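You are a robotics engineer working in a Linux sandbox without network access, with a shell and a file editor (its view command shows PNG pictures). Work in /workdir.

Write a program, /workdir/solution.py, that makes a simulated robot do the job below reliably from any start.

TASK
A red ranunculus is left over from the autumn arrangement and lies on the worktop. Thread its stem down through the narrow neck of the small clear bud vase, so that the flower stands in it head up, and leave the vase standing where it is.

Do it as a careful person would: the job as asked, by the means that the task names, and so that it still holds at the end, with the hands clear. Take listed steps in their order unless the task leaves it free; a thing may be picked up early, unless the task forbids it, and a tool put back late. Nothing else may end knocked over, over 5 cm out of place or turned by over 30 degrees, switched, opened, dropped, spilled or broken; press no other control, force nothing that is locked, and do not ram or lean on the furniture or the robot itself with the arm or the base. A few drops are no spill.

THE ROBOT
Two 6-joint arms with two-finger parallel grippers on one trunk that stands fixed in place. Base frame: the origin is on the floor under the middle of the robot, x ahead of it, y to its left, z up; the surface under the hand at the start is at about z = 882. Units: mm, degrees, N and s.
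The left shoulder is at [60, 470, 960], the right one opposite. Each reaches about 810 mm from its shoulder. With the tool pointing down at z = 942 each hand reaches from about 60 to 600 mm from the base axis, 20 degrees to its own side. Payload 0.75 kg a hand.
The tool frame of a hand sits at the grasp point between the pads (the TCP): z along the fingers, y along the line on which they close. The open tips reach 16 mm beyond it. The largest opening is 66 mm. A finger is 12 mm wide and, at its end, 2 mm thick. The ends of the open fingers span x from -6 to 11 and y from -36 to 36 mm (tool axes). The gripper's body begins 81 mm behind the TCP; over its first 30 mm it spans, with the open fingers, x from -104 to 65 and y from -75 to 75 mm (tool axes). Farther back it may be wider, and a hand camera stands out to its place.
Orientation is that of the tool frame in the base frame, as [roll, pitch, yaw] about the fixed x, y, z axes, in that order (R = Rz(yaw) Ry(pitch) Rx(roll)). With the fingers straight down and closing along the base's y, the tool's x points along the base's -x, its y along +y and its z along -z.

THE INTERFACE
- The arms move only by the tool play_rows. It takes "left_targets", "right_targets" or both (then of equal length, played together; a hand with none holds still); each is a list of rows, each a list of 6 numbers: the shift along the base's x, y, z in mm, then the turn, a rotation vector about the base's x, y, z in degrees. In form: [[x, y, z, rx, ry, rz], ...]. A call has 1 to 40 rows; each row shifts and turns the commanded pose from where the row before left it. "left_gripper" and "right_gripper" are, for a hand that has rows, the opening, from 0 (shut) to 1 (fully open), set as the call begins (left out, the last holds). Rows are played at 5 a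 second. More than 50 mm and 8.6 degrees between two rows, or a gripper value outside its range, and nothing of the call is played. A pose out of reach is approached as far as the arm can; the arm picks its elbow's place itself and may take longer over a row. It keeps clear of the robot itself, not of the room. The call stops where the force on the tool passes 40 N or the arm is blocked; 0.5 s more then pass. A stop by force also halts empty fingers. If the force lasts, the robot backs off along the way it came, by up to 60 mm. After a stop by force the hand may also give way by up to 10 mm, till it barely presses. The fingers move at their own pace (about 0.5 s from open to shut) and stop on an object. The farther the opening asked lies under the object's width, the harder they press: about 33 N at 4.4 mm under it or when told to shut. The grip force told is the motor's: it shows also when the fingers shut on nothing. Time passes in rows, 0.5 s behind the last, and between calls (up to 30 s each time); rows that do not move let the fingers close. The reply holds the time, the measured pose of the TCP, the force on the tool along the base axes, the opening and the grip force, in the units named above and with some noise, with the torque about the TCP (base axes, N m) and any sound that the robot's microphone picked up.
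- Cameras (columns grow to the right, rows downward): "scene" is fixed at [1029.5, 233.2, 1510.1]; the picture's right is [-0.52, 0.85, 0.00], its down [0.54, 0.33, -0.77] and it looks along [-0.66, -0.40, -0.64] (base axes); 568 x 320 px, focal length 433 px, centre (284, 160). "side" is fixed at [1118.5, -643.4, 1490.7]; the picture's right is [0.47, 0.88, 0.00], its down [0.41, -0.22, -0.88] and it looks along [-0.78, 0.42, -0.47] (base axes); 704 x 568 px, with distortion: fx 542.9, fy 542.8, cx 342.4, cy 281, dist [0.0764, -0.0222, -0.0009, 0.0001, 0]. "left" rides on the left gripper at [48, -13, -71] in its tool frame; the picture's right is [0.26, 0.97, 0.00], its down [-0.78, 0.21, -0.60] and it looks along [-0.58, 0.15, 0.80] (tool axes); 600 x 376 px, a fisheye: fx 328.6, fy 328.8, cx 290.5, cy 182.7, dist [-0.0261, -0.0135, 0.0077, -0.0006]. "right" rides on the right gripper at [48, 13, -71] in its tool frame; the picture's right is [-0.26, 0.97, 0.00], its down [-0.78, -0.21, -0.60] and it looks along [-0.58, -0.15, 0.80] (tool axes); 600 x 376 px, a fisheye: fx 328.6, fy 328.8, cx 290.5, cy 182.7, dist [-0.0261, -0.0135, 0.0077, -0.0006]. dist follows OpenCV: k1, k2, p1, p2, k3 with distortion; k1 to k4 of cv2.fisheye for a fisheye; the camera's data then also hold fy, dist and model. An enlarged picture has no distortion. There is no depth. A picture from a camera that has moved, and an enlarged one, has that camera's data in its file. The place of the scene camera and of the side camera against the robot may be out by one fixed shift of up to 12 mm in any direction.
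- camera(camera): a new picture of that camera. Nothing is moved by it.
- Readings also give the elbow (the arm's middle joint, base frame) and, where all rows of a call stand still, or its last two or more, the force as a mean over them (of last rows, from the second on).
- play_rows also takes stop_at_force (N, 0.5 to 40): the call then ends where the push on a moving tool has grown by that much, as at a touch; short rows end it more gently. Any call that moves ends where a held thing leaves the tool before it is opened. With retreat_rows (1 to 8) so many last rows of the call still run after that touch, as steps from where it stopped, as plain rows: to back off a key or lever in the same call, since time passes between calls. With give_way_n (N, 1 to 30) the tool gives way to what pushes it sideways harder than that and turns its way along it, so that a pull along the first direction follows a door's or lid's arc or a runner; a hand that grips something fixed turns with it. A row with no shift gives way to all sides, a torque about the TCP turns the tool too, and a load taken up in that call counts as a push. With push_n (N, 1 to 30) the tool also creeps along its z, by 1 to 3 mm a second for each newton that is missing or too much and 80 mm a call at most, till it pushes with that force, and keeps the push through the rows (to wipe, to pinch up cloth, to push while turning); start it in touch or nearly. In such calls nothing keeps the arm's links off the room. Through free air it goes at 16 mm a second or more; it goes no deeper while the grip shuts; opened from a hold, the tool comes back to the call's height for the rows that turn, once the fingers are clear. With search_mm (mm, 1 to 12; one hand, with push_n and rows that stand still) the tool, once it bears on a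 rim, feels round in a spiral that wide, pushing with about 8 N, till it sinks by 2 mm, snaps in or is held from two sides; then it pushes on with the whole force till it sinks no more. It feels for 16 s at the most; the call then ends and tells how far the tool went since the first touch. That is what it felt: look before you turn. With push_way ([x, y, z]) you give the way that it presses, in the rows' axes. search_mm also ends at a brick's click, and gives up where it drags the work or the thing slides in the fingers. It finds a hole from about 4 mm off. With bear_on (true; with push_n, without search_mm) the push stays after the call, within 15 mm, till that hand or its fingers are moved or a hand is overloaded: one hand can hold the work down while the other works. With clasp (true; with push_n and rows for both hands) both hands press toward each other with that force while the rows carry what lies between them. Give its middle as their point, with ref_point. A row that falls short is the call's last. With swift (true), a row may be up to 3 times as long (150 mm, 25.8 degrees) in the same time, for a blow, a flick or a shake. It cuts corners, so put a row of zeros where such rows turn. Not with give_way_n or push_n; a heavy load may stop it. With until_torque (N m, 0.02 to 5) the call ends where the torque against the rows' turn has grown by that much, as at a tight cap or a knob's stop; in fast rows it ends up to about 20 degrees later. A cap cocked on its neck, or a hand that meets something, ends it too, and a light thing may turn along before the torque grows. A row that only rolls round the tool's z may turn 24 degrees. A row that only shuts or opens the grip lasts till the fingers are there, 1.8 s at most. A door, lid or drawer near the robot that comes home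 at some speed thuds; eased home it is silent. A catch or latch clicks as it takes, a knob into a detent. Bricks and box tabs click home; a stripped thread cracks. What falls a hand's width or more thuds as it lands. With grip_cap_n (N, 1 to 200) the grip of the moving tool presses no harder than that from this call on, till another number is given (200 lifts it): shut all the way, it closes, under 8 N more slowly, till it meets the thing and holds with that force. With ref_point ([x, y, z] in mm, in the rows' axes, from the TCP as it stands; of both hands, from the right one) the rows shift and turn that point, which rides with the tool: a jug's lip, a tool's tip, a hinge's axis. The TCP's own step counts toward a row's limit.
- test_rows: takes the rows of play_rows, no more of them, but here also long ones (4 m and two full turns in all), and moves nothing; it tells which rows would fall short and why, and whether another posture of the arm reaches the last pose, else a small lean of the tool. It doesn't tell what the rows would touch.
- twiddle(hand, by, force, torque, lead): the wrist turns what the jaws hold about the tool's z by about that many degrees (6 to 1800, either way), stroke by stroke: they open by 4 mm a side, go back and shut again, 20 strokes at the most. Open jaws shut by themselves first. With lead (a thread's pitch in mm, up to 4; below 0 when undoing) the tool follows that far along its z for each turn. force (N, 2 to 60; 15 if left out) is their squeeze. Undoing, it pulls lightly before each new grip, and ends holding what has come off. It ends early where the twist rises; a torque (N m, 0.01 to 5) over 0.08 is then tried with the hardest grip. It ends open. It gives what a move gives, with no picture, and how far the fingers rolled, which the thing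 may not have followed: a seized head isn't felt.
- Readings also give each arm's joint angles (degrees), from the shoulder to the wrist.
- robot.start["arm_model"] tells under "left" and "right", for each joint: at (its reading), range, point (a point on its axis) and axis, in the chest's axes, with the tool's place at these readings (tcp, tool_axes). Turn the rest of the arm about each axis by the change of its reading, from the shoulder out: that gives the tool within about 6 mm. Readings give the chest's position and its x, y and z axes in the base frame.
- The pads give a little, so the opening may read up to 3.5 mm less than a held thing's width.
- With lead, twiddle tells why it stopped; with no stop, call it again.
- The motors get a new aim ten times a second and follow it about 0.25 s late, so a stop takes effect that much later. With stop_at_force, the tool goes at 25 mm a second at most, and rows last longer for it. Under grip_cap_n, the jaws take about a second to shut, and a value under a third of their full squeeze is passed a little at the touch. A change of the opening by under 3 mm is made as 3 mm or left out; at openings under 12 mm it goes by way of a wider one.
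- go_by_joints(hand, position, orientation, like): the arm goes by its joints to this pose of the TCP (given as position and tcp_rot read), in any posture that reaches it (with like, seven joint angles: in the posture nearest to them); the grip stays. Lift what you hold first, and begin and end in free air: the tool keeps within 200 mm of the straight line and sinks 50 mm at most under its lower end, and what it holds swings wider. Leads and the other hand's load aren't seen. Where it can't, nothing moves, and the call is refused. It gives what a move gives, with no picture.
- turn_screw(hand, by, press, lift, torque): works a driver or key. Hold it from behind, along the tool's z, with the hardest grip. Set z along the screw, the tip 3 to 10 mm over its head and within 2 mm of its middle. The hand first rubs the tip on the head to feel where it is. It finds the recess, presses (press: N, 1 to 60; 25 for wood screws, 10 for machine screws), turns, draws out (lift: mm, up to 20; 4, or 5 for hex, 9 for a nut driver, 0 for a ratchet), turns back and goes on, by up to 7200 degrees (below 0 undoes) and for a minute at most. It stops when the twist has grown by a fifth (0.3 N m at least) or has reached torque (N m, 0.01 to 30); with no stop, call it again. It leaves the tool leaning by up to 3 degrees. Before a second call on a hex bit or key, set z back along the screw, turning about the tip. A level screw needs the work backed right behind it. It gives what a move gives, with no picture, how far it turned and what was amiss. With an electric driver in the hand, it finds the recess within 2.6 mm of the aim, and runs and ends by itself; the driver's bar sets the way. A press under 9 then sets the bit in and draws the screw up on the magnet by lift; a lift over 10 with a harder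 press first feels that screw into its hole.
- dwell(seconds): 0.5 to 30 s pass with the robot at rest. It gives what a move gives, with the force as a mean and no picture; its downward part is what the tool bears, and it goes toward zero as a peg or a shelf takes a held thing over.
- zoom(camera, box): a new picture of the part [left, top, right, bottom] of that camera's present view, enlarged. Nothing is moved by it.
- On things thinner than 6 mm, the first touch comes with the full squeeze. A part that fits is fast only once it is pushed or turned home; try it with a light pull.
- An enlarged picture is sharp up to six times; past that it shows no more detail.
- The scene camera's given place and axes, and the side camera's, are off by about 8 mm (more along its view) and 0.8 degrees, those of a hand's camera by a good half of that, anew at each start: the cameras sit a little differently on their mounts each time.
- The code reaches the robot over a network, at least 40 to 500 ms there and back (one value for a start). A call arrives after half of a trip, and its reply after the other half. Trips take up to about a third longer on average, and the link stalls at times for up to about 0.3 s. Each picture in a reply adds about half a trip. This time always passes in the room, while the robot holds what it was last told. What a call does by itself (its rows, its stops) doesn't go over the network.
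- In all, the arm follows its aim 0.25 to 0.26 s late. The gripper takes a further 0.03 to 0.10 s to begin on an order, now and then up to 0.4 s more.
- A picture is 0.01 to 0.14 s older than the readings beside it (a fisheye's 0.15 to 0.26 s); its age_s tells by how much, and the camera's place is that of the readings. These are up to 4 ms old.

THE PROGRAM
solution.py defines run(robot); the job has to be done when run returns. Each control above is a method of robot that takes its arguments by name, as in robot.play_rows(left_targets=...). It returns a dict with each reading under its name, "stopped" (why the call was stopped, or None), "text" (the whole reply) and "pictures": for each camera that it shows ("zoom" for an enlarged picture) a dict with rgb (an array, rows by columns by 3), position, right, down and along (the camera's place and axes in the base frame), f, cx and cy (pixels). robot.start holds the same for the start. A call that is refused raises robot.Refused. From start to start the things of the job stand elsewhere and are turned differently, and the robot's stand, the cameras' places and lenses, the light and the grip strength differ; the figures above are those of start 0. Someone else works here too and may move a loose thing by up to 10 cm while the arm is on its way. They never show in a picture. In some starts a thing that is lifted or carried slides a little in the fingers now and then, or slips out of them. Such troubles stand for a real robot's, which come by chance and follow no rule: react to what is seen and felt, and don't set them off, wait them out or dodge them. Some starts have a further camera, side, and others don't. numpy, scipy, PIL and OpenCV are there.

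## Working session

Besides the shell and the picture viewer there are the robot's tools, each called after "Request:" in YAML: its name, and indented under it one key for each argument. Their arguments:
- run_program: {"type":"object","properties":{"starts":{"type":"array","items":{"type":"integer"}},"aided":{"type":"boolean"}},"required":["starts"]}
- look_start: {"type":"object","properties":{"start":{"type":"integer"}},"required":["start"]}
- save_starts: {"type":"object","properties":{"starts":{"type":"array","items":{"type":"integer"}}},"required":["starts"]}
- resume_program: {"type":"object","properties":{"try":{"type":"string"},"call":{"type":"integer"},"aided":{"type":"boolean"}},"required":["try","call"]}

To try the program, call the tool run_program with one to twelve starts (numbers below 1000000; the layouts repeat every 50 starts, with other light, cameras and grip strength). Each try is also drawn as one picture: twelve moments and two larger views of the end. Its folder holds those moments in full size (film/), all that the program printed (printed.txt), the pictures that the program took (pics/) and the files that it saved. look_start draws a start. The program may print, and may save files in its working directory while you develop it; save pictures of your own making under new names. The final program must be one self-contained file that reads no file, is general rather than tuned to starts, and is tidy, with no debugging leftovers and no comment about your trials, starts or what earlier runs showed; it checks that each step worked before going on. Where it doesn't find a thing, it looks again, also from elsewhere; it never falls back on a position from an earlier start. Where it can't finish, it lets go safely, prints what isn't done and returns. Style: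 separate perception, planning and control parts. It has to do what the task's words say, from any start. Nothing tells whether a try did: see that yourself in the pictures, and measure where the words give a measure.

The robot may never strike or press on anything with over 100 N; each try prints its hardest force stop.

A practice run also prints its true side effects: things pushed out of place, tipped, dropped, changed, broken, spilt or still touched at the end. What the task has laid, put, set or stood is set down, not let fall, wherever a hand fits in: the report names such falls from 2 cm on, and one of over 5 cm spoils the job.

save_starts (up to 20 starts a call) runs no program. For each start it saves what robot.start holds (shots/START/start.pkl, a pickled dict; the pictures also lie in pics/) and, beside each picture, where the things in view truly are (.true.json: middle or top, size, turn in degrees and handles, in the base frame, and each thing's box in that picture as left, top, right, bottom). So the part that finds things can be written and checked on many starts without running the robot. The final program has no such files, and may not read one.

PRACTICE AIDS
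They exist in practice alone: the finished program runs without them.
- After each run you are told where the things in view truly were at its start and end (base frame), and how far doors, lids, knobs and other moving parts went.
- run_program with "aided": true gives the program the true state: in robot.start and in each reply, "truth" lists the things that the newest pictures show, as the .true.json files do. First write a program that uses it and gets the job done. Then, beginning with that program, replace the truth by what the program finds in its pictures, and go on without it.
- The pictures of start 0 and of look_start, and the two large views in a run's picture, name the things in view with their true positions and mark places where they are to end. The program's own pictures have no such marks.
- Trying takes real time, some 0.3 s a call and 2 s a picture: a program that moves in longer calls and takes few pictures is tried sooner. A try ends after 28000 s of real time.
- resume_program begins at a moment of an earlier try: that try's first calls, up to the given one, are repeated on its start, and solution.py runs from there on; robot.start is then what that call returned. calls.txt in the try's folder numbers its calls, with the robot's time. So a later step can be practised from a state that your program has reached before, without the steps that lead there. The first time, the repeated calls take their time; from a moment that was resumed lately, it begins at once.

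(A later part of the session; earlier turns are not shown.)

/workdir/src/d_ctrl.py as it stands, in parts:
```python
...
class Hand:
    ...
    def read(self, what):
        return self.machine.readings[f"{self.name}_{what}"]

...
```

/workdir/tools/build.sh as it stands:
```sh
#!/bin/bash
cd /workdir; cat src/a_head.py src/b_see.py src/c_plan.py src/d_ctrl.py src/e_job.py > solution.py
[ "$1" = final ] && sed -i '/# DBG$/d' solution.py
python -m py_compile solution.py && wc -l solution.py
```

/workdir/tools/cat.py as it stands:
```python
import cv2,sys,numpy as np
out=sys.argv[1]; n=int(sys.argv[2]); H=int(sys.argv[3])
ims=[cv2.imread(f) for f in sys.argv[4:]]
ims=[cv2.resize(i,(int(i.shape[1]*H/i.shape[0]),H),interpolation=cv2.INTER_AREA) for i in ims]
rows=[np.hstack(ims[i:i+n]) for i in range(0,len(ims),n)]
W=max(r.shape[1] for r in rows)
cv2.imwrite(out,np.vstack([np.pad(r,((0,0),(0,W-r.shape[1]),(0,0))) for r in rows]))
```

```bash
cd /workdir && for s in 4 0 12; do echo "=== $s"; cut -c1-260 runs/011_start$s/log.txt; done; ls runs | tail -10
```

```text
=== 4
 scene F0.94 V?0.48>0.83/0.90 V0.83[530 106] C0.53[498 278]
 side F0.64 V0.71[512  87] C0.60[480 254]
plan right 104.0 0 -15 None
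 scene F0.93 V?0.26>0.24/0.27 V?0.25>0.25/0.13 V?0.25>0.25/0.25 C0.25[502 296]
 side F0.64 V?0.35>0.31/0.28 V?0.28>0.24/0.29 V?0.26>0.25/-0.09 C0.59[480 254]
  under 0.93 [-17.2  -0.3] [ 2.4 16.8]  under 0.94 [  6.8 -11.7] [ 2.4 17.1]  under 0.94 [1.5 1.9] [ 2.4 17.1] 0.0  under 0.87 [ 1. -5.] [ 2.4 18.6] along -4.5 across -0.3 sag 4.7
 -7.9 -0.1  under 0.85 [0.6 0.3] [ 2.4 18.6] along -0.8 across 3.6 sag 4.6
  width 1.0
TROUBLE the fingers have not got the bare stem
 scene F0.94 V?0.49>0.83/0.90 V0.83[531 106] C0.53[498 278]
plan right 104.0 0 -15 None
 scene F0.94 V?0.27>0.21/0.30 V?0.26>0.22/0.31 V?0.25>0.27/0.35 C0.37[500 290]
 side F0.63 V?0.30>0.25/0.27 V?0.29>0.30/0.22 V?0.24>0.23/0.13 C0.60[480 254]
  under 0.93 [-7.6 10.7] [ 2.4 16.4]  under 0.86 [  5.2 -12.6] [ 2.4 17.1]  under 0.96 [2.2 1. ] [ 2.4 17.1] -3.2 0.1  under 0.90 [ 2.5 -4.1] [ 2.5 15.6] along -4.3 across -7.1 sag 5.5
 -4.3 -0.1  under 0.84 [1.7 2.6] [ 2.5 16.4] along 1.3 across 2.9 sag 5.0
  width 1.4
TROUBLE the fingers have not got the bare stem
 scene F0.92 V?0.49>0.83/0.90 V0.83[530 106] C0.53[498 278]
plan right 104.0 0 -15 None
 scene F0.92 V?0.26>0.19/0.16 V?0.25>0.26/0.26 V?0.25>0.25/0.12 C0.29[503 295]
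 side F0.65 V?0.33>0.33/0.28 V?0.29>0.25/0.33 V?0.25>0.20/0.09 C0.58[480 254]
  under 0.92 [-7.4  6. ] [ 2.4 13.5]  under 0.94 [ 6.3 -9.7] [ 2.3 16.9] 0.0  under 0.91 [ 2.  -2.2] [ 2.3 19.9] along -2.9 across -2.4 sag 5.1
  width 0.7
TROUBLE the fingers have not got the bare stem
 scene F0.92 V?0.49>0.83/0.90 V0.83[530 106] C0.53[498 280]
plan right 104.0 0 -15 None
 scene F0.92 V?0.25>0.26/0.24 V?0.25>0.22/0.29 V?0.25>0.25/0.12 C0.24[502 293]
 side F0.67 V?0.34>0.31/0.28 V?0.27>0.20/0.09 V?0.27>0.25/0.31 C0.58[480 254]
  under 0.93 [-6.5  9.7] [ 2.4 14.1]  under 0.94 [ 5.6 -9.4] [ 2.4 17.1] -3.6 0.0  under 0.89 [ 2.4 -3.1] [ 2.4 20.9] along -6.8 across -1.3 sag 5.0
 -2.2 -3.3 -1.3  under 0.89 [ 0.3 -1.6] [ 2.4 19. ] along -5.9 across -3.2 sag 5.0
 -5.2 -2.3 0.3  under 0.90 [-0.4  0.1] [ 2.4 19.8] along -4.7 across -5.1 sag 5.5
  width 1.4
TROUBLE the fingers have not got the bare stem
 scene F0.93 V?0.49>0.83/0.90 V0.83[531 106] C0.53[498 280]
plan right 104.0 0 -15 None
 scene F0.92 V?0.36>0.62/0.90 V0.62[529 105] C0.47[498 283]
  under 0.93 [-2.  12.1] [ 2.4 13.1]  under 0.94 [  1.  -13.3] [ 2.4 15. ]  under 0.97 [1.7 3.2] [ 2.4 16.9] -1.1  under 0.92 [ 0.4 -5.2] [ 2.4 18.8] along -3.5 across -2.6 sag 5.1
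  width 0.3
TROUBLE the fingers have not got the bare stem
 scene F0.90 V?0.49>0.83/0.90 V0.83[531 106] C0.53[498 280]
plan right 104.0 0 -15 None
 scene F0.93 V?0.35>0.64/0.89 V0.64[528 106] C0.45[498 283]
  under 0.86 [-3.3  7.9] [ 2.4 13. ]  under 0.94 [  2.3 -10.4] [ 2.4 16.8] -0.3  under 0.88 [ 2.1 -3. ] [ 2.4 19.4] along -3.7 across -0.1 sag 5.3
  width 0.7
TROUBLE the fingers have not got the bare stem
 scene F0.91 V?0.49>0.83/0.90 V0.83[530 106] C0.53[498 278]
plan right 104.0 0 -15 None
 scene F0.92 V?0.34>0.61/0.89 V0.61[527 105] C0.44[498 283]
  under 0.93 [-1.5  7.2] [ 2.4 12.3]  under 0.95 [ 1.2 -9.2] [ 2.4 17.1] -0.8  under 0.91 [ 2.5 -3.6] [ 2.4 19. ] along -4.3 across 1.1 sag 4.7
 -1.8  under 0.84 [-2.2  1.4] [ 2.4 19.8] along -0.2 across -1.3 sag 10.6
  width 2.7
 V?0.40>0.34/0.25 V?0.30>0.35/0.38 V?0.25>0.26/0.25 C0.45[498 282]
 V?0.49>0.62/0.94 V0.62[511  88] C0.60[480 254]
  threading 31 [30. 30. 30. 30.]
 V?0.48>0.82/0.89 V0.82[531 106] C0.16[ 464 -214]
 V0.68[511  87] C0.33[482 256]
  scene 0.69 0.82 70  side 0.81 0.86 None  left 0.73 0.84 81 miss 0.2 spread 0.88 | shift [-12. -14.] depth -24 off 28.4 hold 105
  threading 29 [30. 30. 30. 30.]
  scene 0.73 0.79 73  side 0.69 0.44 None  left 0.77 0.87 89 miss 0.2 spread 0.82 | shift [0. 2.] depth -20 off 1.6 hold 104
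  scene 0.73 0.83 75  side 0.66 0.39 None  left 0.79 0.87 90 miss 0.2 spread 0.82 | shift [ 0. -2.] depth -9 off 3.2 hold 104
  scene 0.72 0.80 76  side 0.66 0.37 None  left 0.79 0.87 88 miss 0.2 spread 0.82 | shift [1. 0.] depth -10 off 1.9 hold 104
  scene 0.70 0.66 73  side 0.55 0.31 None  left 0.72 0.59 86 miss 0.1 spread 0.82 | shift [ 3. -3.] depth 16 off 2.1 hold 102
  scene 0.73 0.66 78  side 0.21 0.29 None  left 0.73 0.60 84 miss 0.2 spread 0.82 | shift [-0. -1.] depth 54 off 1.3 hold 101
  scene 0.73 0.57 79  side 0.35 0.55 None  left 0.65 0.43 84 miss 0.1 spread 0.82 | shift [ 3. -1.] depth 79 off 4.2 hold 97
  scene 0.76 0.70 95  side 0.82 0.72 92  left 0.64 0.22 None  left 0.72 0.30 99 miss 0.3 spread 0.61 | final end [ 3.4 19.4 24.6] off 6.2 head [1, 1, 1]
The flower stands in the vase.
=== 0
 scene F0.64 V0.55[616 130] C0.43[539 300]
 side F0.92 V?0.54>0.87/0.86 V0.87[576 167] C0.37[494 352]
plan right 104.0 0 -28 [-25.  100.   -0.5   0. ]
 scene F0.64 V0.55[616 130] C0.43[539 300]
  under 0.89 [-21.2 -30.8] [ 2.5 12.6]  under 0.92 [-3.4  9.4] [ 2.5 13.7] -5.8 -3.5 -4.7 0.2  under 0.84 [ 6.2 11.2] [ 2.5 16. ] along -0.9 across 2.0 sag -9.2
  width 0.3
TROUBLE the fingers have not got the bare stem
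 scene F0.61 V0.56[616 130] C0.43[539 300]
plan right 104.0 0 -28 [  0.  100.   -0.5   0. ]
 scene F0.60 V0.56[616 130] C0.43[539 300]
  under 0.86 [-10.9 -17.9] [ 2.6 10.4]  under 0.90 [-1.   8.5] [ 2.7 13. ] -3.2 -3.7 -6.9 -0.7  under 0.85 [6. 9.] [ 2.7 10.4] along 1.7 across 1.7 sag -8.6
  width 0.0
TROUBLE the fingers have not got the bare stem
 scene F0.62 V0.56[616 130] C0.43[539 300]
plan right 69.0 0 -15 [-25.  100.   -0.5  -0. ]
 scene F0.60 V0.56[616 130] C0.43[539 300]
  under 0.89 [  3.4 -13.7] [ 2.7 11.9]  under 0.94 [12.4  7.9] [ 2.7 13. ]  under 0.90 [ 4.7 -0.6] [ 2.7 11.1] -5.0 -6.5 0.1  under 1.08 [-23.3  30.2] [ 2.5 10. ] along 31.9 across 9.7 sag -5.7
TROUBLE the right arm did not get there: stopped in row 6 (right hand): the force on the tool passed its limit at 40 N (the readings are from after the stop); the commanded pose is now the measured one
 scene F0.61 V0.55[616 130] C0.43[539 300]
plan right 69.0 0 -15 [-25.  100.   -0.5   0. ]
 scene F0.62 V0.55[616 130] C0.43[539 300]
  under 0.90 [-18.7  -3.9] [ 2.6 14.1]  under 0.93 [10.8  6.7] [ 2.6 12.6]  under 0.87 [3.6 1.3] [ 2.6 12.6]TROUBLE the right arm did not get there: stopped in row 5 (right hand): the force on the tool passed its limit at 40 N (the readings are from after the 
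 scene F0.61 V0.56[616 130] C0.43[539 300]
plan right 69.0 0 -15 [-25.  100.   -0.5   0. ]
 scene F0.63 V0.56[616 130] C0.43[539 300]
  under 0.89 [-11.9 -10.7] [ 2.6 10.7]  under 0.94 [12.3  7.8] [ 2.7 13. ]  under 0.93 [3.5 0.3] [ 2.7 12.3] -6.3 -4.8 -1.0  under 0.91 [3.7 4.1] [2.7 9.6] along -2.6 across 5.9 sag -6.1
 -0.7  under 1.00 [-0.7  4.9] [ 2.7 11.5] along 3.4 across 2.0 sag -0.4
  width 0.0
TROUBLE the fingers have not got the bare stem
TROUBLE the right arm did not get there: out of reach
TROUBLE the right arm did not get there: out of reach
TROUBLE the right arm did not get there: out of reach
Not done.
=== 12
 scene F0.73 V?0.47>0.67/0.85 V0.67[343  68] C0.33[460 242]
 side F0.00 V0.68[338 106] C0.58[476 278]
plan right 104.0 0 0 None
 scene F0.74 V?0.47>0.68/0.85 V0.68[343  68] C0.32[468 242]
  under 0.90 [-12.1  17.2] [ 2.5 15.2]  under 0.92 [  4.9 -10. ] [ 2.5 16. ] -5.5 -1.9  under 0.78 [ 1.2 -1.7] [ 2.5 17.5] along -4.4 across -2.0 sag 6.4
 -9.0 -0.3  under 0.78 [ 0.8 -0.9] [ 2.5 16.7] along -0.6 across 0.3 sag 4.2
  width 1.4
TROUBLE the fingers have not got the bare stem
 scene F0.74 V?0.48>0.68/0.85 V0.68[343  68] C0.33[460 242]
plan right 104.0 0 0 None
 scene F0.73 V?0.47>0.67/0.85 V0.67[343  68] C0.32[468 242]
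  under 0.87 [-8.8  4. ] [ 2.6 10.4]  under 0.93 [ 4.6 -5.2] [ 2.5 11.1] -4.6 -1.9  under 0.87 [-1.7  3.2] [ 2.5 16.8] along 4.6 across -2.9 sag 4.1
 -6.3 -1.7  under 0.74 [-0.7  0.2] [ 2.5 17.5] along 2.4 across 0.3 sag 3.9
  width 2.9
 V?0.47>0.67/0.85 V0.67[343  68] C0.32[468 242]
  threading 30 [35. 35. 35. 35.]
 V?0.47>0.69/0.86 V0.69[343  68] C0.32[468 242]
  scene 0.61 0.87 63  side 0.81 0.84 37 miss 0.4 spread 0.38 | shift [ 10. -28.] depth -26 off 35.5 hold 109
  threading 20 [40. 40. 40. 40.]
  scene 0.62 0.87 71  side 0.55 0.11 None  left 0.77 0.85 87 miss 0.2 spread 0.71 | shift [21. 10.] depth -33 off 16.4 hold 100
  threading 41 [80. 80. 80. 80.]
TROUBLE the right arm cannot go straight there
 -0.7 scene F0.75 V?0.47>0.68/0.85 V0.68[343  68] C0.32[460 242]
plan right 104.0 0 -15 None
 scene F0.72 V?0.48>0.67/0.85 V0.67[343  68] C0.32[468 242]
  under 0.83 [-24.4  12.1] [2.6 5.1]  under 0.93 [-1.1  1.2] [ 2.5 11.5] -2.5 -0.1  under 0.86 [-0.5 -3.3] [2.5 9.6] along -1.3 across -1.9 sag 4.7
  width 2.9
 V?0.48>0.67/0.85 V0.67[343  68] C0.33[460 242]
  threading 50 [90. 90. 90. 90.]
 V?0.47>0.69/0.87 V0.69[343  68] C0.32[468 242]
  scene 0.62 0.89 91  side 0.40 0.28 None  left 0.69 0.83 99 miss 0.2 spread 0.98 | shift [ 16. -11.] depth -7 off 13.4 hold 125
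  threading 45 [85. 85. 85. 85.]
  scene 0.62 0.83 96  side 0.18 0.27 None  left 0.69 0.83 102 miss 0.2 spread 0.99 | shift [7. 1.] depth -16 off 0.5 hold 116
  scene 0.59 0.77 100  side 0.21 0.26 None  left 0.64 0.50 96 miss 0.1 spread 0.96 | shift [ 2. -1.] depth 15 off 1.3 hold 116
  scene 0.59 0.79 87  side 0.33 0.38 None  left 0.69 0.54 104 miss 0.2 spread 0.96 | shift [-1.  2.] depth 52 off 2.2 hold 120
  scene 0.53 0.55 86  side 0.22 0.31 None  left 0.76 0.64 100 miss 0.2 spread 0.96 | shift [4. 1.] depth 97 off 3.9 hold 116
  scene 0.62 0.75 140  side 0.77 0.48 109  left 0.70 0.19 None miss 0.2 spread 0.30 | final end [21.6 -4.3 22.7] off 4.7 head [1, 1]
The flower stands in the vase.
008_start16
009_start29
010_start24
010_start5
011_start0
011_start12
011_start2
011_start25
011_start4
011_start5
```

```bash
cd /workdir && head -c 5000 runs/011_start4/calls.txt; ls runs/011_start4/pics | head -50; ls runs/011_start4 runs/011_start4/film
```

```text
1 1.0 s go_by_joints
2 2.9 s play_rows
3 3.9 s go_by_joints
4 7.6 s play_rows
5 7.8 s zoom
6 8.3 s zoom
7 9.4 s zoom
8 10.2 s zoom
9 12.7 s play_rows
10 18.5 s play_rows
11 18.7 s zoom
12 19.1 s zoom
13 20.2 s zoom
14 20.6 s zoom
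15 20.9 s zoom
16 21.8 s zoom
17 22.8 s zoom
18 23.2 s zoom
19 23.6 s zoom
20 24.4 s camera
21 27.5 s play_rows
22 27.7 s camera
23 29.4 s play_rows
24 29.7 s camera
25 31.2 s play_rows
26 34.1 s play_rows
27 35.2 s play_rows
28 36.7 s play_rows
29 37.8 s play_rows
30 38.0 s camera
31 40.1 s play_rows
32 42.8 s play_rows
33 44.1 s play_rows
34 45.2 s play_rows
35 45.5 s camera
36 48.2 s play_rows
37 49.7 s play_rows
38 51.0 s play_rows
39 53.1 s play_rows
40 54.1 s go_by_joints
41 60.2 s play_rows
42 60.5 s zoom
43 60.9 s zoom
44 62.0 s zoom
45 63.8 s play_rows
46 69.6 s play_rows
47 69.8 s zoom
48 70.2 s zoom
49 71.3 s zoom
50 71.7 s zoom
51 72.0 s zoom
52 72.8 s zoom
53 74.0 s zoom
54 74.3 s zoom
55 74.7 s zoom
56 75.5 s camera
57 78.6 s play_rows
58 78.8 s camera
59 80.8 s play_rows
60 81.0 s camera
61 83.5 s play_rows
62 86.4 s play_rows
63 87.7 s play_rows
64 89.0 s play_rows
65 90.3 s play_rows
66 91.4 s play_rows
67 91.6 s camera
68 94.1 s play_rows
69 95.8 s play_rows
70 97.3 s play_rows
71 98.7 s play_rows
72 100.0 s play_rows
73 100.2 s camera
74 102.9 s play_rows
75 104.4 s play_rows
76 105.7 s play_rows
77 107.8 s play_rows
78 108.9 s go_by_joints
79 114.8 s play_rows
80 115.0 s zoom
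81 115.5 s zoom
82 116.5 s zoom
83 118.3 s play_rows
84 124.0 s play_rows
85 124.2 s zoom
86 124.7 s zoom
87 125.8 s zoom
88 126.2 s zoom
89 126.5 s zoom
90 127.3 s zoom
91 128.4 s zoom
92 128.8 s zoom
93 129.2 s zoom
94 130.0 s camera
95 133.1 s play_rows
96 133.3 s camera
97 136.0 s play_rows
98 138.3 s play_rows
99 139.8 s play_rows
100 141.9 s play_rows
101 143.0 s play_rows
102 143.2 s camera
103 146.3 s play_rows
104 147.8 s play_rows
105 149.1 s play_rows
106 151.2 s play_rows
107 152.3 s go_by_joints
108 158.6 s play_rows
109 158.8 s zoom
110 159.3 s zoom
111 160.3 s zoom
112 162.1 s play_rows
113 168.1 s play_rows
114 168.3 s zoom
115 168.7 s zoom
116 169.8 s zoom
117 170.1 s zoom
118 170.5 s zoom
119 171.2 s zoom
120 172.3 s zoom
121 172.8 s zoom
122 173.2 s zoom
123 174.0 s camera
124 177.1 s play_rows
125 177.3 s camera
126 179.8 s play_rows
127 182.1 s play_rows
128 183.6 s play_rows
129 185.9 s play_rows
130 187.2 s play_rows
131 188.5 s play_rows
132 188.7 s camera
133 190.8 s play_rows
134 193.3 s play_rows
135 194.8 s play_rows
136 196.1 s play_rows
137 197.4 s play_rows
138 197.7 s camera
139 199.6 s play_rows
140 200.9 s play_rows
141 202.2 s play_rows
142 203.5 s play_rows
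143 204.9 s play_rows
144 206.2 s play_rows
145 206.4 s camera
146 209.3 s play_rows
147 210.8 s play_rows
148 212.1 s play_rows
149 214.2 s play_rows
150 215.2 s go_by_joints
151 221.5 s play_rows
152 221.7 s zoom
153 222.2 s zoom
154 223.1 s zoom
155 224.8 s play_rows
156 230.6 s play_rows
157 230.8 s zoom
158 231.2 s zoom
159 232.2 s zoom
160 232.9 s camera
161 235.9 s play_rows
162 236.1 s camera
163 237.8 s play_rows
164 238.0 s camera
165 240.7 s play_rows
166 243.4 s play_rows
167 244.6 s play_rows
168 246.1 s play_rows
169 247.2 s play_rows
170 247.4 s camera
171 250.5 s play_rows
172 252.0 s play_rows
173 253.3 s play_rows
174 255.4 s play_rows
175 256.4 s go_by_joints
176 262.7 s play_rows
177 262.9 s zoom
178 263.4 s zoom
179 264.4 s zoom
180 266.1 s play_rows
181 271.9 s play_rows
182 272.1 s zoom
183 272.5 s zoom
184 273.4 s zoom
185 274.1 s camera
186 277.2 s play_rows
187 277.4 s camera
188 280.3 s play_rows
189 282.6 s play_rows
190 283.9 s play_rows
191 286.2 s play_rows
192 287.5 s play_rows
193 287.7 s camera
194 290.4 s play_rows
195 291.9 s play_rows
196 293.2 s play_rows
197 295.3 s play_rows
198 296.4 s go_by_joints
199 302.7 s play_rows
200 302.9 s zoom
201 303.3 s zoom
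202 304.3 s zoom
203 306.0 s play_rows
204 311.8 s play_rows
205 312.0 s zoom
206 312.4 s zoom
207 313.4 s zoom
208 314.1 s camera
209 317.1 s play_rows
210 317.3 s camera
211 319.8 s play_rows
212 322.1 s play_rows
213 323.4 s play_rows
214 324.5 s play_rows
215 324.7 s camera
216 326.6 s play_rows
217 327.7 s play_rows
218 329.4 s play_rows
219 330.5 s play_rows
220 330.7 s camera
221 333.4 s play_rows
222 335.8 s play_rows
223 335.9 s zoom
224 336.8 s zoom
225 337.1 s zoom
226 337.4 s zoom
227 338.1 s zoom
228 339.0 s zoom
229 348.4 s play_rows
230 354.3 s play_rows
231 354.5 s zoom
232 355.3 s zoom
233 356.1 s zoom
234 357.3 s zoom
235 357.7 s zoom
236 359.2 s play_rows
237 363.2 s play_rows
238 363.4 s zoom
239 366.4 s play_rows
240 366.6 s zoom
241 367.0 s zoom
242 367.4 s zoom
243 369.8 s play_rows
244 370.9 s play_rows
245 372.4 s play_rows
246 373.5 s play_rows
247 373.7 s zoom
248 374.0 s zoom
249 374.4 s zoom
250 375.8 s play_rows
251 376.0 s zoom
252 376.4 s zoom
253 376.7 s zoom
254 379.3 s play_rows
255 381.0 s play_rows
256 382.1 s play_rows
257 383.9 s play_rows
258 384.1 s zoom
259 384.5 s zoom
2000_left.json
000_left.png
000_right.json
000_right.png
000_scene.json
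000_scene.png
000_side.json
000_side.png
006_zoom.json
006_zoom.png
007_zoom.json
007_zoom.png
008_zoom.json
008_zoom.png
009_zoom.json
009_zoom.png
014_zoom.json
014_zoom.png
015_zoom.json
015_zoom.png
016_zoom.json
016_zoom.png
017_zoom.json
017_zoom.png
018_zoom.json
018_zoom.png
019_zoom.json
019_zoom.png
020_zoom.json
020_zoom.png
021_zoom.json
021_zoom.png
022_zoom.json
022_zoom.png
024_right.json
024_right.png
026_right.json
026_right.png
029_right.json
029_right.png
036_right.json
036_right.png
042_right.json
042_right.png
052_zoom.json
052_zoom.png
053_zoom.json
053_zoom.png
054_zoom.json
054_zoom.png
runs/011_start4:
calls.txt
film
film.png
log.txt
pics
printed.txt
solution.py

runs/011_start4/film:
00_0s.png
01_24s.png
02_48s.png
03_75s.png
04_97s.png
05_124s.png
06_151s.png
07_187s.png
08_236s.png
09_295s.png
10_367s.png
11_439s.png
```

```bash
cd /workdir && cat > solution.py <<'EOF'
import numpy as np
def run(robot):
    s = robot.start
    print(s["text"][:1500])
    z=[[0]*6]
    robot.camera(camera="right")
    w=[]
    for k in range(6):
        r = robot.dwell(seconds=0.5); w.append((r["right_width"], r["right_gripper_force"]))
    print(w)
    r = robot.play_rows(right_targets=[[0,0,5,0,0,0]]*10)
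    print(r["right_width"], r["right_position"])
    robot.camera(camera="right")
    robot.camera(camera="scene")
EOF
python - <<'EOF'
import json
print(open('/workdir/runs/011_start4/printed.txt').read()[:1500])
EOF
```

```text
['plan right 104.0 0 -15 None', 'TROUBLE the fingers have not got the bare stem', 'plan right 104.0 0 -15 None', 'TROUBLE the fingers have not got the bare stem', 'plan right 104.0 0 -15 None', 'TROUBLE the fingers have not got the bare stem', 'plan right 104.0 0 -15 None', 'TROUBLE the fingers have not got the bare stem', 'plan right 104.0 0 -15 None', 'TROUBLE the fingers have not got the bare stem', 'plan right 104.0 0 -15 None', 'TROUBLE the fingers have not got the bare stem', 'plan right 104.0 0 -15 None', 'The flower stands in the vase.']
```

Request:
resume_program:
  try: "011_start4"
  call: 36

```text
start 4: the program ran to its end; ended at 59 s after 10 calls; force stops 0; side effects: stem is still touched; picture: runs/012_start4/film.png
truly, at the start (base frame, mm): ranunculus middle [460.0, -81.0, 893.0], turned 115.0 degrees; bud vase top [511.0, 82.0, 892.0], turned -18.0 degrees; food waste caddy handle middle [386.0, 250.0, 1033.0], turned to -94.0 degrees (shut -94.0, open 94.0); food waste caddy lid middle [481.0, 250.0, 1075.0], turned to -0.0 degrees (shut 0.0, open 108.0); food waste caddy middle [480.0, 250.0, 974.0], turned 90.0 degrees; bud vase middle [511.0, 82.0, 955.0], turned -18.0 degrees
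truly, at the end (base frame, mm): ranunculus middle [459.0, -82.0, 917.0], turned 121.0 degrees; bud vase top [511.0, 82.0, 892.0], turned -18.0 degrees; bud vase middle [511.0, 82.0, 955.0], turned -18.0 degrees; food waste caddy handle middle [386.0, 250.0, 1033.0], turned to -94.0 degrees (shut -94.0, open 94.0); food waste caddy middle [480.0, 250.0, 974.0], turned 90.0 degrees; food waste caddy lid middle [481.0, 250.0, 1075.0], turned to -0.0 degrees (shut 0.0, open 108.0); leaf mist bottle middle [870.0, -50.0, 992.0], turned 110.0 degrees
truly, parts that move: food waste caddy handle turns from -94 (shut) to 94 (open) degrees: -94 at the start, -94 to -94 on the way, -94 at the end; food waste caddy lid turns from 0 (shut) to 108 (open) degrees: -0 at the start, -0 to -0 on the way, -0 at the end
t: 48.2
left_position: [282.5, 512.3, 1183.3]
left_tcp_rot: [179.8, 0.1, -179.8]
left_contact_force: [1.2, 0.0, -0.6]
left_mean force: [2.16, 0.57, 0.5]
left_ft_torque: [0.08, -0.12, -0.04]
left_width: 66.0
left_gripper_force: 0.1
left_joint angles: [-10.6, -20.4, 0.0, 86.6, -0.2, 113.7, -10.5]
left_elbow: [12.0, 461.0, 1262.0]
right_position: [447.9, -83.2, 902.0]
right_tcp_rot: [165.5, -6.6, 129.4]
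right_contact_force: [-0.5, -1.6, 4.8]
right_mean force: [-2.46, -3.62, 4.64]
right_ft_torque: [-0.21, 0.3, 0.08]
right_width: 1.0
right_gripper_force: 31.6
right_joint angles: [42.9, 32.1, 0.0, 75.0, 6.5, 58.1, 91.5]
right_elbow: [214.2, -327.0, 1183.0]
right joints allow a turn about the tool's z of: [80.0, -260.0]
chest position: [0.1, -0.1, 960.0]
chest axes: [[1.0, 0.0, 0.0], [0.0, 1.0, 0.0], [0.0, 0.0, 1.0]]
[(1.0, 31.6), (1.0, 32.2), (1.0, 32.3), (1.0, 32.1), (1.0, 31.8), (1.0, 32.0)]
1.0 [445.8, -85.0, 925.6]
```

```bash
cd /workdir && ls runs/012_start4/pics; python tools/cat.py view/a.png 2 376 runs/012_start4/pics/*right.png
```

```text
046_right.json
046_right.png
056_right.json
056_right.png
057_scene.json
057_scene.png
```

View /workdir/view/a.png

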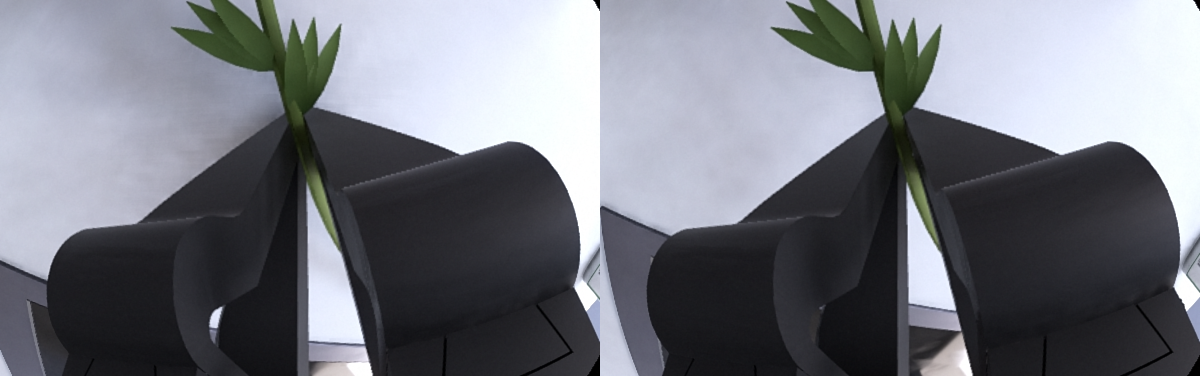

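```bash
cd /workdir && cat tools/t2.py tools/common.py; tools/build.sh; python tools/t2.py; for s in 25 5 2; do echo "=== $s"; cut -c1-240 runs/011_start$s/log.txt; done
```

```text
from common import *
import time
st=pickle.load(open(f'shots/0/start.pkl','rb'))
class R_: start=st
M=Machine(R_); H={n:Hand(M,n) for n in('left','right')}; arms=[h.arm for h in H.values()]
for h in H.values(): print([ (np.degrees(h.arm.inverse(p)[0]).round(),h.arm.inverse(p)[1].round(),p.p) for p in [parking_pose(h.arm)]+plan_lookouts(Room(floor=1090.),h.arm,h.mount)])
for i in range(40):
    st=pickle.load(open(f'shots/{i}/start.pkl','rb'))
    f,v,c=layout(i); stem=Stem(lying_nodes(f[0]-60,f[1]+49,np.radians(140.6),10.))
    room=Room(v,Pose(c,np.eye(3))); out=f'{i:2d} f{f[:2]} v{v[:2]} '; t=time.time()
    for k in range(3):
        g,pl=plan_pick(room,arms,stem)
        if g is None: out+=' NONE'; break
        out+=f' | {g.arm.name[0]} {g.at:.0f} {g.lean:2d} {g.roll:3d} pick {g.margin(room,stem):3.0f} hov {room.margin(g.arm,Pose.stack([plan_hover(room,g,stem)]),66.)[0]:3.0f}'
        if pl is None: break
        out+=f' move {(pl.lying-stem.lying)[:3]*[1,1,57.3]}'; stem=pl
    if g:
        held=stem.seen_from(g.pose(stem)); az,mg=plan_threading(room,g.arm,held)
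        out+=f' thr {mg:3.0f} {np.degrees(az).round().astype(int)}'
        qs=[g.arm.inverse(threading_poses(held,v,d,a))[0] for d,a in zip(THREAD_DEPTHS,az)]
        o=H['left' if g.arm.name=='right' else 'right']; eye=np.array(st['pictures']['scene']['position'])
        for known in ([eye],[]):
          tried=[]
          for k in range(2-len(known)):
            P=plan_vantages(room,o.arm,o.mount,g.arm,qs,known,tried)
            if not P: out+=' novant'; break
            e=P[0].to_world(o.mount.p); d=e-v-149*UP; known=known+[e]; tried.append(e)
            out+=f' az{np.degrees(np.arctan2(d[1],d[0])):4.0f}/{np.degrees(np.arcsin(d[2]/norm(d))):2.0f}/{norm(d):.0f}'
          out+=f' sp{spread(known,v):.2f}'
    print(out,round(time.time()-t,1))
import sys,json,glob,pickle,cv2,os,numpy as np
sys.path.insert(0,'/workdir')
src=''.join(open(f'/workdir/src/{n}.py').read() for n in ('a_head','b_see','c_plan','d_ctrl'))
open('/workdir/tools/lib.py','w').write(src)
from lib import *
np.set_printoptions(linewidth=200,suppress=True,precision=2)
def load(png):
    p=json.load(open(png[:-4]+'.json')); p['rgb']=cv2.imread(png)[...,::-1]
    return View(p,on_hand=p['position'][2]<1390)
def layout(i):
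    th={}
    for f in glob.glob(f'/workdir/shots/{i%50}/pics/*.true.json'):
        for t in json.load(open(f))['things']:
            if 'centre' in t and not(t['name']=='ranunculus' and t['centre'][0]>800): th[t['name']]=np.array(t['centre'])
    v,c=th['bud vase'],th['food waste caddy']; v[2]=c[2]=TABLE_Z
    return th['ranunculus'],v,c
def bgr(v): return np.ascontiguousarray(v.rgb[...,::-1]).astype(np.uint8)
def dots(im,px,col=(0,0,255),r=1):
    for u in px.reshape(-1,2): cv2.circle(im,tuple(np.round(u*8).astype(int)),r*8,col,-1,cv2.LINE_AA,3)
def sheet(path,ims,n,H):
    ims=[cv2.resize(i,(int(i.shape[1]*H/i.shape[0]),H),interpolation=cv2.INTER_AREA) for i in ims]
    rows=[np.hstack(ims[i:i+n]) for i in range(0,len(ims),n)]
    W=max(r.shape[1] for r in rows)
    cv2.imwrite(path,np.vstack([np.pad(r,((0,0),(0,W-r.shape[1]),(0,0))) for r in rows]))
1698 solution.py
[(array([ 10., -20.,  86.,   0., 114.,  10.]), np.float64(30.0), array([ 285. ,  509.9, 1185. ])), (array([-51.,   2.,  68.,  34.,  82., 108.]), np.float64(102.0), array([ 420.55,  201.25, 1210.89])), (array([-42.,   4.,  60., -22.,  91., -72.]), np.float64(74.0), array([ 330.71,  129.16, 1214.29]))]
[(array([-38., -13.,  84.,   0., 108., -38.]), np.float64(47.0), array([ 280. , -640.1, 1160. ])), (array([ 47.,   3.,  62., -16.,  80., -94.]), np.float64(79.0), array([ 416.43, -172.1 , 1227.39])), (array([ 73.,   7.,  65., -49.,  86., -75.]), np.float64(91.0), array([ 328.15,  -96.42, 1225.3 ]))]
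 0 f[510. -31.] v[601. 129.]  | r 104  0 -28 pick  50 hov 127 move [-25.  50.   0.] | l 104 18   0 pick  31 hov  36 thr  21 [ 5 10 20 25] az -90/30/330 sp0.76 az -90/30/330 az-150/30/420 sp0.50 0.9
 1 f[460. -31.] v[468. 131.]  | r 104  0 -15 pick  71 hov 142 thr  31 [35 35 35 35] az 135/50/330 sp0.55 az 135/50/330 az  45/50/250 sp1.00 1.7
 2 f[460.  19.] v[359. 161.]  | l 104 18   0 pick  41 hov  57 thr  51 [25 25 25 25] az -60/30/330 sp0.29 az -60/30/330 az-120/30/420 sp0.50 0.9
 3 f[510. -81.] v[626.  68.]  | r 69  0 -15 pick  63 hov 130 move [  0. 100. -30.] | l 104 18   0 pick  11 hov  11 thr   7 [-15  -5   0  10] az-105/30/330 sp0.62 az-105/30/330 az-165/30/420 sp0.50 1.0
 4 f[460. -81.] v[511.  82.]  | r 104  0   0 pick  31 hov 141 thr  34 [70 70 70 70] az 165/30/330 sp0.88 az 165/30/330 az  90/60/330 sp0.74 1.4
 5 f[460. -31.] v[438. 122.]  | r 104  0 -15 pick  71 hov 142 thr  40 [30 30 30 30] az  90/60/330 sp0.92 az 135/40/330 az  75/60/330 sp0.50 1.7
 6 f[460.  19.] v[353. 168.]  | l 104 18   0 pick  41 hov  57 thr  44 [25 25 25 25] az -75/30/330 sp0.60 az -60/30/330 az-120/30/420 sp0.50 0.9
 7 f[460. -31.] v[481. 106.]  | r 104  0 -15 pick  69 hov 142 thr  45 [30 30 30 30] az 135/40/330 sp0.59 az 135/40/330 az  75/50/330 sp0.50 1.5
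 8 f[460. -31.] v[407. 114.]  | r 104  0 -15 pick  71 hov 138 thr  59 [85 85 85 85] az-180/30/250 sp0.66 az 165/30/250 az  60/50/330 sp0.74 1.7
 9 f[460.  19.] v[354. 182.]  | l 104 18   0 pick  45 hov  57 thr  30 [20 20 20 20] az -60/30/330 sp0.24 az -60/30/330 az-120/30/420 sp0.50 0.9
10 f[460. -31.] v[429. 113.]  | r 104  0 -15 pick  70 hov 140 thr  49 [30 30 30 30] az 135/40/330 sp0.59 az 135/40/330 az  60/50/330 sp0.74 1.7
11 f[510.  19.] v[495. 166.]  | l 104 25 -15 pick  40 hov  73 thr  31 [20 20 20 20] az -75/30/330 sp0.95 az-105/30/330 az -75/30/330 sp0.13 0.7
12 f[460. -81.] v[344.  77.]  | r 104  0   0 pick  31 hov 141 thr  46 [85 85 85 85] az 120/30/250 sp0.97 az 120/30/250 az-180/30/250 sp0.50 1.8
13 f[460. -81.] v[496.  56.]  | r 104  0   0 pick  31 hov 141 thr  55 [75 75 75 75] az 120/50/330 sp0.74 az 150/30/330 az  75/50/330 sp0.74 1.4
14 f[510. -81.] v[507.  71.]  | r 104  0 -15 pick  71 hov 141 thr  38 [75 75 75 75] az-180/30/330 sp0.73 az 165/30/250 az  90/60/330 sp0.74 1.5
15 f[460.  19.] v[469. 158.]  | l 104 18   0 pick  29 hov  57 thr  51 [30 30 30 30] az-120/30/420 sp0.40 az -75/30/330 az-120/30/420 sp0.29 0.8
16 f[510. -31.] v[573. 116.]  | r 69 18 -15 pick  34 hov 108 move [-25.  25.   0.] | l 104 25   0 pick  41 hov  58 thr  28 [ 5 10 15 20] az-135/30/420 sp0.57 az -90/30/330 az-150/30/420 sp0.50 0.9
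17 f[460.  19.] v[376. 157.]  | l 104 18   0 pick  42 hov  47 thr  55 [25 25 25 25] az -75/30/330 sp0.63 az -60/30/330 az-120/30/420 sp0.50 1.1
18 f[460. -31.] v[512. 125.]  | l 104 25   0 pick  35 hov  72 thr  36 [15 20 25 30] az-105/30/330 sp0.54 az -75/30/330 az-135/30/420 sp0.50 0.8
19 f[460. -31.] v[419. 117.]  | r 104  0 -15 pick  71 hov 142 thr  45 [30 30 30 30] az  60/50/330 sp0.51 az 135/40/330 az  60/50/330 sp0.74 1.8
20 f[460. -81.] v[527.  66.]  | r 104  0   0 pick  31 hov 141 thr  44 [70 70 70 70] az 150/40/330 sp0.77 az 165/30/330 az  90/60/330 sp0.74 1.2
21 f[460.  19.] v[470. 171.]  | l 104 18   0 pick  41 hov  57 thr  38 [30 30 30 30] az-120/30/420 sp0.40 az -75/30/330 az-120/30/420 sp0.29 0.7
22 f[460. -81.] v[483.  85.]  | r 104  0   0 pick  31 hov 141 thr  31 [75 75 75 75] az 165/30/330 sp0.98 az 165/30/330 az  75/60/330 sp1.00 1.4
23 f[510. -31.] v[549. 108.]  | r 69 18 -15 pick  34 hov 108 move [-25.  25.   0.] | l 104 25   0 pick  41 hov  58 thr  35 [ 5 10 15 20] az-135/30/420 sp0.77 az -90/30/330 az-150/30/420 sp0.50 1.0
24 f[460.  19.] v[391. 166.]  | l 104 18   0 pick  50 hov  47 thr  46 [25 25 25 25] az-120/30/420 sp0.62 az -60/30/330 az-120/30/420 sp0.50 0.9
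25 f[510.  19.] v[609. 179.]  | l 104 25   0 pick  44 hov  77 thr  32 [10 15 25 30] az-135/30/420 sp0.66 az -90/30/330 az-150/30/420 sp0.50 0.5
26 f[460. -31.] v[429. 125.]  | r 104  0 -15 pick  71 hov 142 thr  37 [30 30 30 30] az 135/40/330 sp0.53 az 135/40/330 az  60/60/330 sp0.74 1.7
27 f[460. -31.] v[497. 133.]  | l 104 25   0 pick  35 hov  72 thr  29 [20 25 30 30] az-135/30/420 sp0.45 az -75/30/330 az-135/30/420 sp0.50 0.8
28 f[510. -81.] v[399.  72.]  | r 104  0 -15 pick  71 hov 141 thr  53 [85 85 85 85] az  75/50/330 sp0.95 az 120/30/250 az-165/40/330 sp0.74 1.6
29 f[460. -81.] v[573.  63.]  | r 104  0   0 pick  31 hov 141 thr  26 [30 25 25 25] az 165/30/330 sp0.82 az 120/50/330 az-180/30/420 sp0.50 1.1
30 f[460. -81.] v[459.  79.]  | r 104  0   0 pick  31 hov 141 thr  39 [80 80 80 80] az 165/30/250 sp0.76 az 165/30/250 az  90/60/330 sp0.74 1.5
31 f[460.  19.] v[449. 177.]  | l 104 18   0 pick  41 hov  57 thr  34 [35 35 35 35] az -75/30/330 sp0.16 az -75/30/330 az-135/30/420 sp0.50 0.7
32 f[460.  19.] v[326. 174.]  | l 104 18   0 pick  40 hov  57 thr  42 [0 0 0 0] az -75/30/250 sp0.97 az -75/30/250 az-120/30/420 sp0.29 0.9
33 f[510. -81.] v[593.  67.]  | r 104  0 -15 pick  71 hov 141 move [-25. 100. -30.] | l 104 18   0 pick  23 hov  15 thr  15 [-5  0  5 15] az -90/30/330 sp0.19 az -90/30/330 az-150/30/420 sp0.50 1.1
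34 f[460. -31.] v[559. 117.]  | l 104 25   0 pick  35 hov  72 thr  35 [ 5 10 20 25] az -90/30/330 sp0.82 az -90/30/330 az-150/30/420 sp0.50 0.7
35 f[460.  19.] v[499. 154.]  | l 104 18   0 pick  43 hov  57 thr  55 [25 25 30 30] az-120/30/420 sp0.58 az -75/30/330 az-120/30/420 sp0.29 0.7
36 f[460.  19.] v[511. 194.]  | l 104 18   0 pick  55 hov  57 thr  24 [30 30 35 35] az-120/30/420 sp0.28 az -75/30/330 az-120/30/420 sp0.29 0.6
37 f[460. -31.] v[374. 121.]  | r 104  0 -15 pick  71 hov 142 thr  53 [90 90 90 90] az  90/50/330 sp0.77 az 120/30/250 az-180/30/250 sp0.50 2.0
38 f[460.  19.] v[363. 158.]  | l 104 18   0 pick  40 hov  55 thr  54 [25 25 25 25] az -90/30/330 sp0.67 az -60/30/330 az-120/30/420 sp0.50 1.0
39 f[460. -31.] v[534. 126.]  | l 104 25   0 pick  35 hov  72 thr  35 [10 15 25 30] az-135/30/420 sp0.65 az -75/30/330 az-135/30/420 sp0.50 0.8
=== 25
 scene F0.89 V?0.46>0.83/0.88 V0.83[595 178] C0.50[512 346]
 side F0.95 V0.61[614 190] C0.57[532 362]
plan left 104.0 25 0 None
 scene F0.88 V?0.47>0.83/0.88 V0.83[595 178] C0.50[512 346]
  under 0.82 [15.3 12.2] [ 2.5 14.5]  under 0.89 [-2.6 -4.4] [ 2.5 14.1] -1.8  under 0.73 [-4.6 -0.5] [ 2.5 11.9] along 6.2 across -1.3 sag 5.1
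 -3.1 -5.2 -3.5 -0.1  under 0.75 [ 3.6 -0.3] [ 2.4 14.5] along 6.3 across 3.0 sag -0.5
 -4.1 -1.9  under 0.75 [-0.5 -0. ] [ 2.5 14.1] along 5.0 across 1.7 sag 0.0
  width 2.7
 V?0.46>0.83/0.88 V0.83[595 178] C0.50[512 346]
  threading 31 [15. 20. 25. 30.]
 V?0.46>0.83/0.89 V0.83[595 178] C0.22[512 350]
 V0.60[614 190] C0.19[ 386 -131]
  scene 0.67 0.80 77  side 0.77 0.88 62 miss 0.2 spread 0.44 | shift [-3. -8.] depth -20 off 11.0 hold 107
  threading 32 [10. 15. 20. 30.]
  scene 0.75 0.84 84  side 0.77 0.87 78 miss 0.1 spread 0.44 | shift [ 1. -3.] depth -11 off 0.5 hold 105
  scene 0.72 0.71 83  side 0.70 0.61 58 miss 0.2 spread 0.45 | shift [ 1. -1.] depth 17 off 2.0 hold 107
  scene 0.75 0.68 83  side 0.51 0.07 None  right 0.75 0.65 86  right 0.76 0.65 85  right 0.74 0.61 83 miss 0.6 spread 0.24 | shift [-0. -1.] depth 42 off 3.8 hold 102
  scene 0.74 0.54 82  side 0.34 0.23 None  right 0.62 0.44 79 miss 0.1 spread 0.23 | shift [-6. 16.] depth 85 off 16.9 hold 101
TROUBLE the stem does not show inside the neck
TROUBLE the left arm cannot go straight there
TROUBLE the left arm cannot go straight there
TROUBLE the left arm cannot go straight there
TROUBLE the left arm cannot go straight there
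TROUBLE the left arm cannot go straight there
TROUBLE the left arm cannot go straight there
TROUBLE the left arm cannot go straight there
Not done.
=== 5
 scene F0.90 V0.62[420 125] C0.42[463 302]
 side F0.96 V0.72[436 128] C0.55[478 309]
plan right 104.0 0 -15 None
 scene F0.90 V0.61[420 125] C0.42[463 302]
  under 0.78 [10.9 -2.1] [ 2.4 15.3]  under 0.94 [ 2.6 -3.8] [ 2.4 14.5] -3.9 0.0  under 0.82 [ 0.9 -1.2] [ 2.4 15.6] along -1.6 across 0.7 sag 0.6
  width 2.7
 V0.59[420 124] C0.42[463 302]
  threading 40 [30. 30. 30. 30.]
 V0.60[420 124] C0.42[463 302]
  scene 0.67 0.85 73  side 0.79 0.82 81 miss 0.4 spread 0.66 | shift [1. 0.] depth -34 off 13.6 hold 99
  threading 42 [80. 80. 80. 80.]
TROUBLE the right arm cannot go straight there
 V0.58[420 124] C0.41[463 302]
  threading 42 [80. 80. 80. 80.]
 V0.58[420 124] C0.42[462 302]
  scene 0.67 0.86 84  side 0.61 0.26 None  left 0.52 0.97 86 miss 0.2 spread 0.92 | shift [ 8. -3.] depth -15 off 10.3 hold 108
  threading 43 [80. 80. 80. 80.]
  scene 0.72 0.89 88  side 0.53 0.18 None  left 0.53 0.93 84 miss 0.2 spread 0.96 | shift [2. 1.] depth -14 off 0.9 hold 102
  scene 0.74 0.77 81  side 0.42 0.22 None  left 0.51 0.85 85 miss 0.1 spread 0.98 | shift [-1. -2.] depth 12 off 0.5 hold 99
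  scene 0.77 0.78 83  side 0.39 0.31 29  left 0.50 0.83 80 miss 1.7 spread 1.02 | shift [-1. -0.] depth 61 off 1.4 hold 109
  scene 0.75 0.60 84  side 0.33 0.33 None  left 0.42 0.59 95 miss 0.2 spread 0.96 | shift [-0. -0.] depth 99 off 2.2 hold 115
  scene 0.74 0.50 86  side 0.79 0.62 115  left 0.44 0.68 74 miss 0.6 spread 1.03 | final end [-21.1 -14.8  14.8] off 4.0 head [1, 1, 1]
The flower stands in the vase.
=== 2
 scene F0.89 V?0.34>0.77/0.70 V0.77[369 187] C0.54[494 382]
 side F0.91 V0.59[367 182] C0.40[491 370]
plan left 104.0 18 0 None
 scene F0.88 V?0.36>0.30/0.20 V?0.31>0.76/0.67 V0.76[370 188] C0.19[ 332 -130]
 side F0.92 V0.59[367 182] C0.38[491 370]
  under 0.89 [-16.5 -19.5] [ 2.5 14.9]  under 0.88 [ 1.3 -0.8] [ 2.5 16. ] -6.8 0.1  under 0.72 [ 1.4 -0.1] [ 2.5 15.2] along -1.8 across -0.4 sag -0.5
  width 2.8
 V?0.31>0.75/0.69 V0.75[370 187] C0.32[494 386]
  threading 61 [25. 25. 25. 25.]
 V?0.33>0.77/0.68 V0.77[370 187] C0.36[490 384]
  scene 0.62 0.61 77  side 0.76 0.75 85 miss 0.2 spread 0.33 | shift [ 5. -2.] depth -30 off 23.4 hold 107
  threading 52 [20. 20. 20. 20.]
  scene 0.64 0.56 82  side 0.79 0.77 90 miss 0.1 spread 0.34 | shift [-1.  2.] depth -10 off 2.1 hold 107
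  scene 0.64 0.52 83  side 0.77 0.70 91 miss 0.1 spread 0.33 | shift [ 2. -0.] depth 15 off 2.1 hold 107
  scene 0.67 0.51 83  side 0.79 0.70 91 miss 0.2 spread 0.34 | shift [0. 0.] depth 51 off 0.9 hold 107
  scene 0.65 0.39 86  side 0.75 0.52 91 miss 0.1 spread 0.34 | shift [ 2. -2.] depth 92 off 4.3 hold 108
  scene 0.71 0.43 111  side 0.73 0.45 100 miss 0.2 spread 0.34 | final end [-22.9   8.4  23.2] off 4.5 head [1, 1]
The flower stands in the vase.
```

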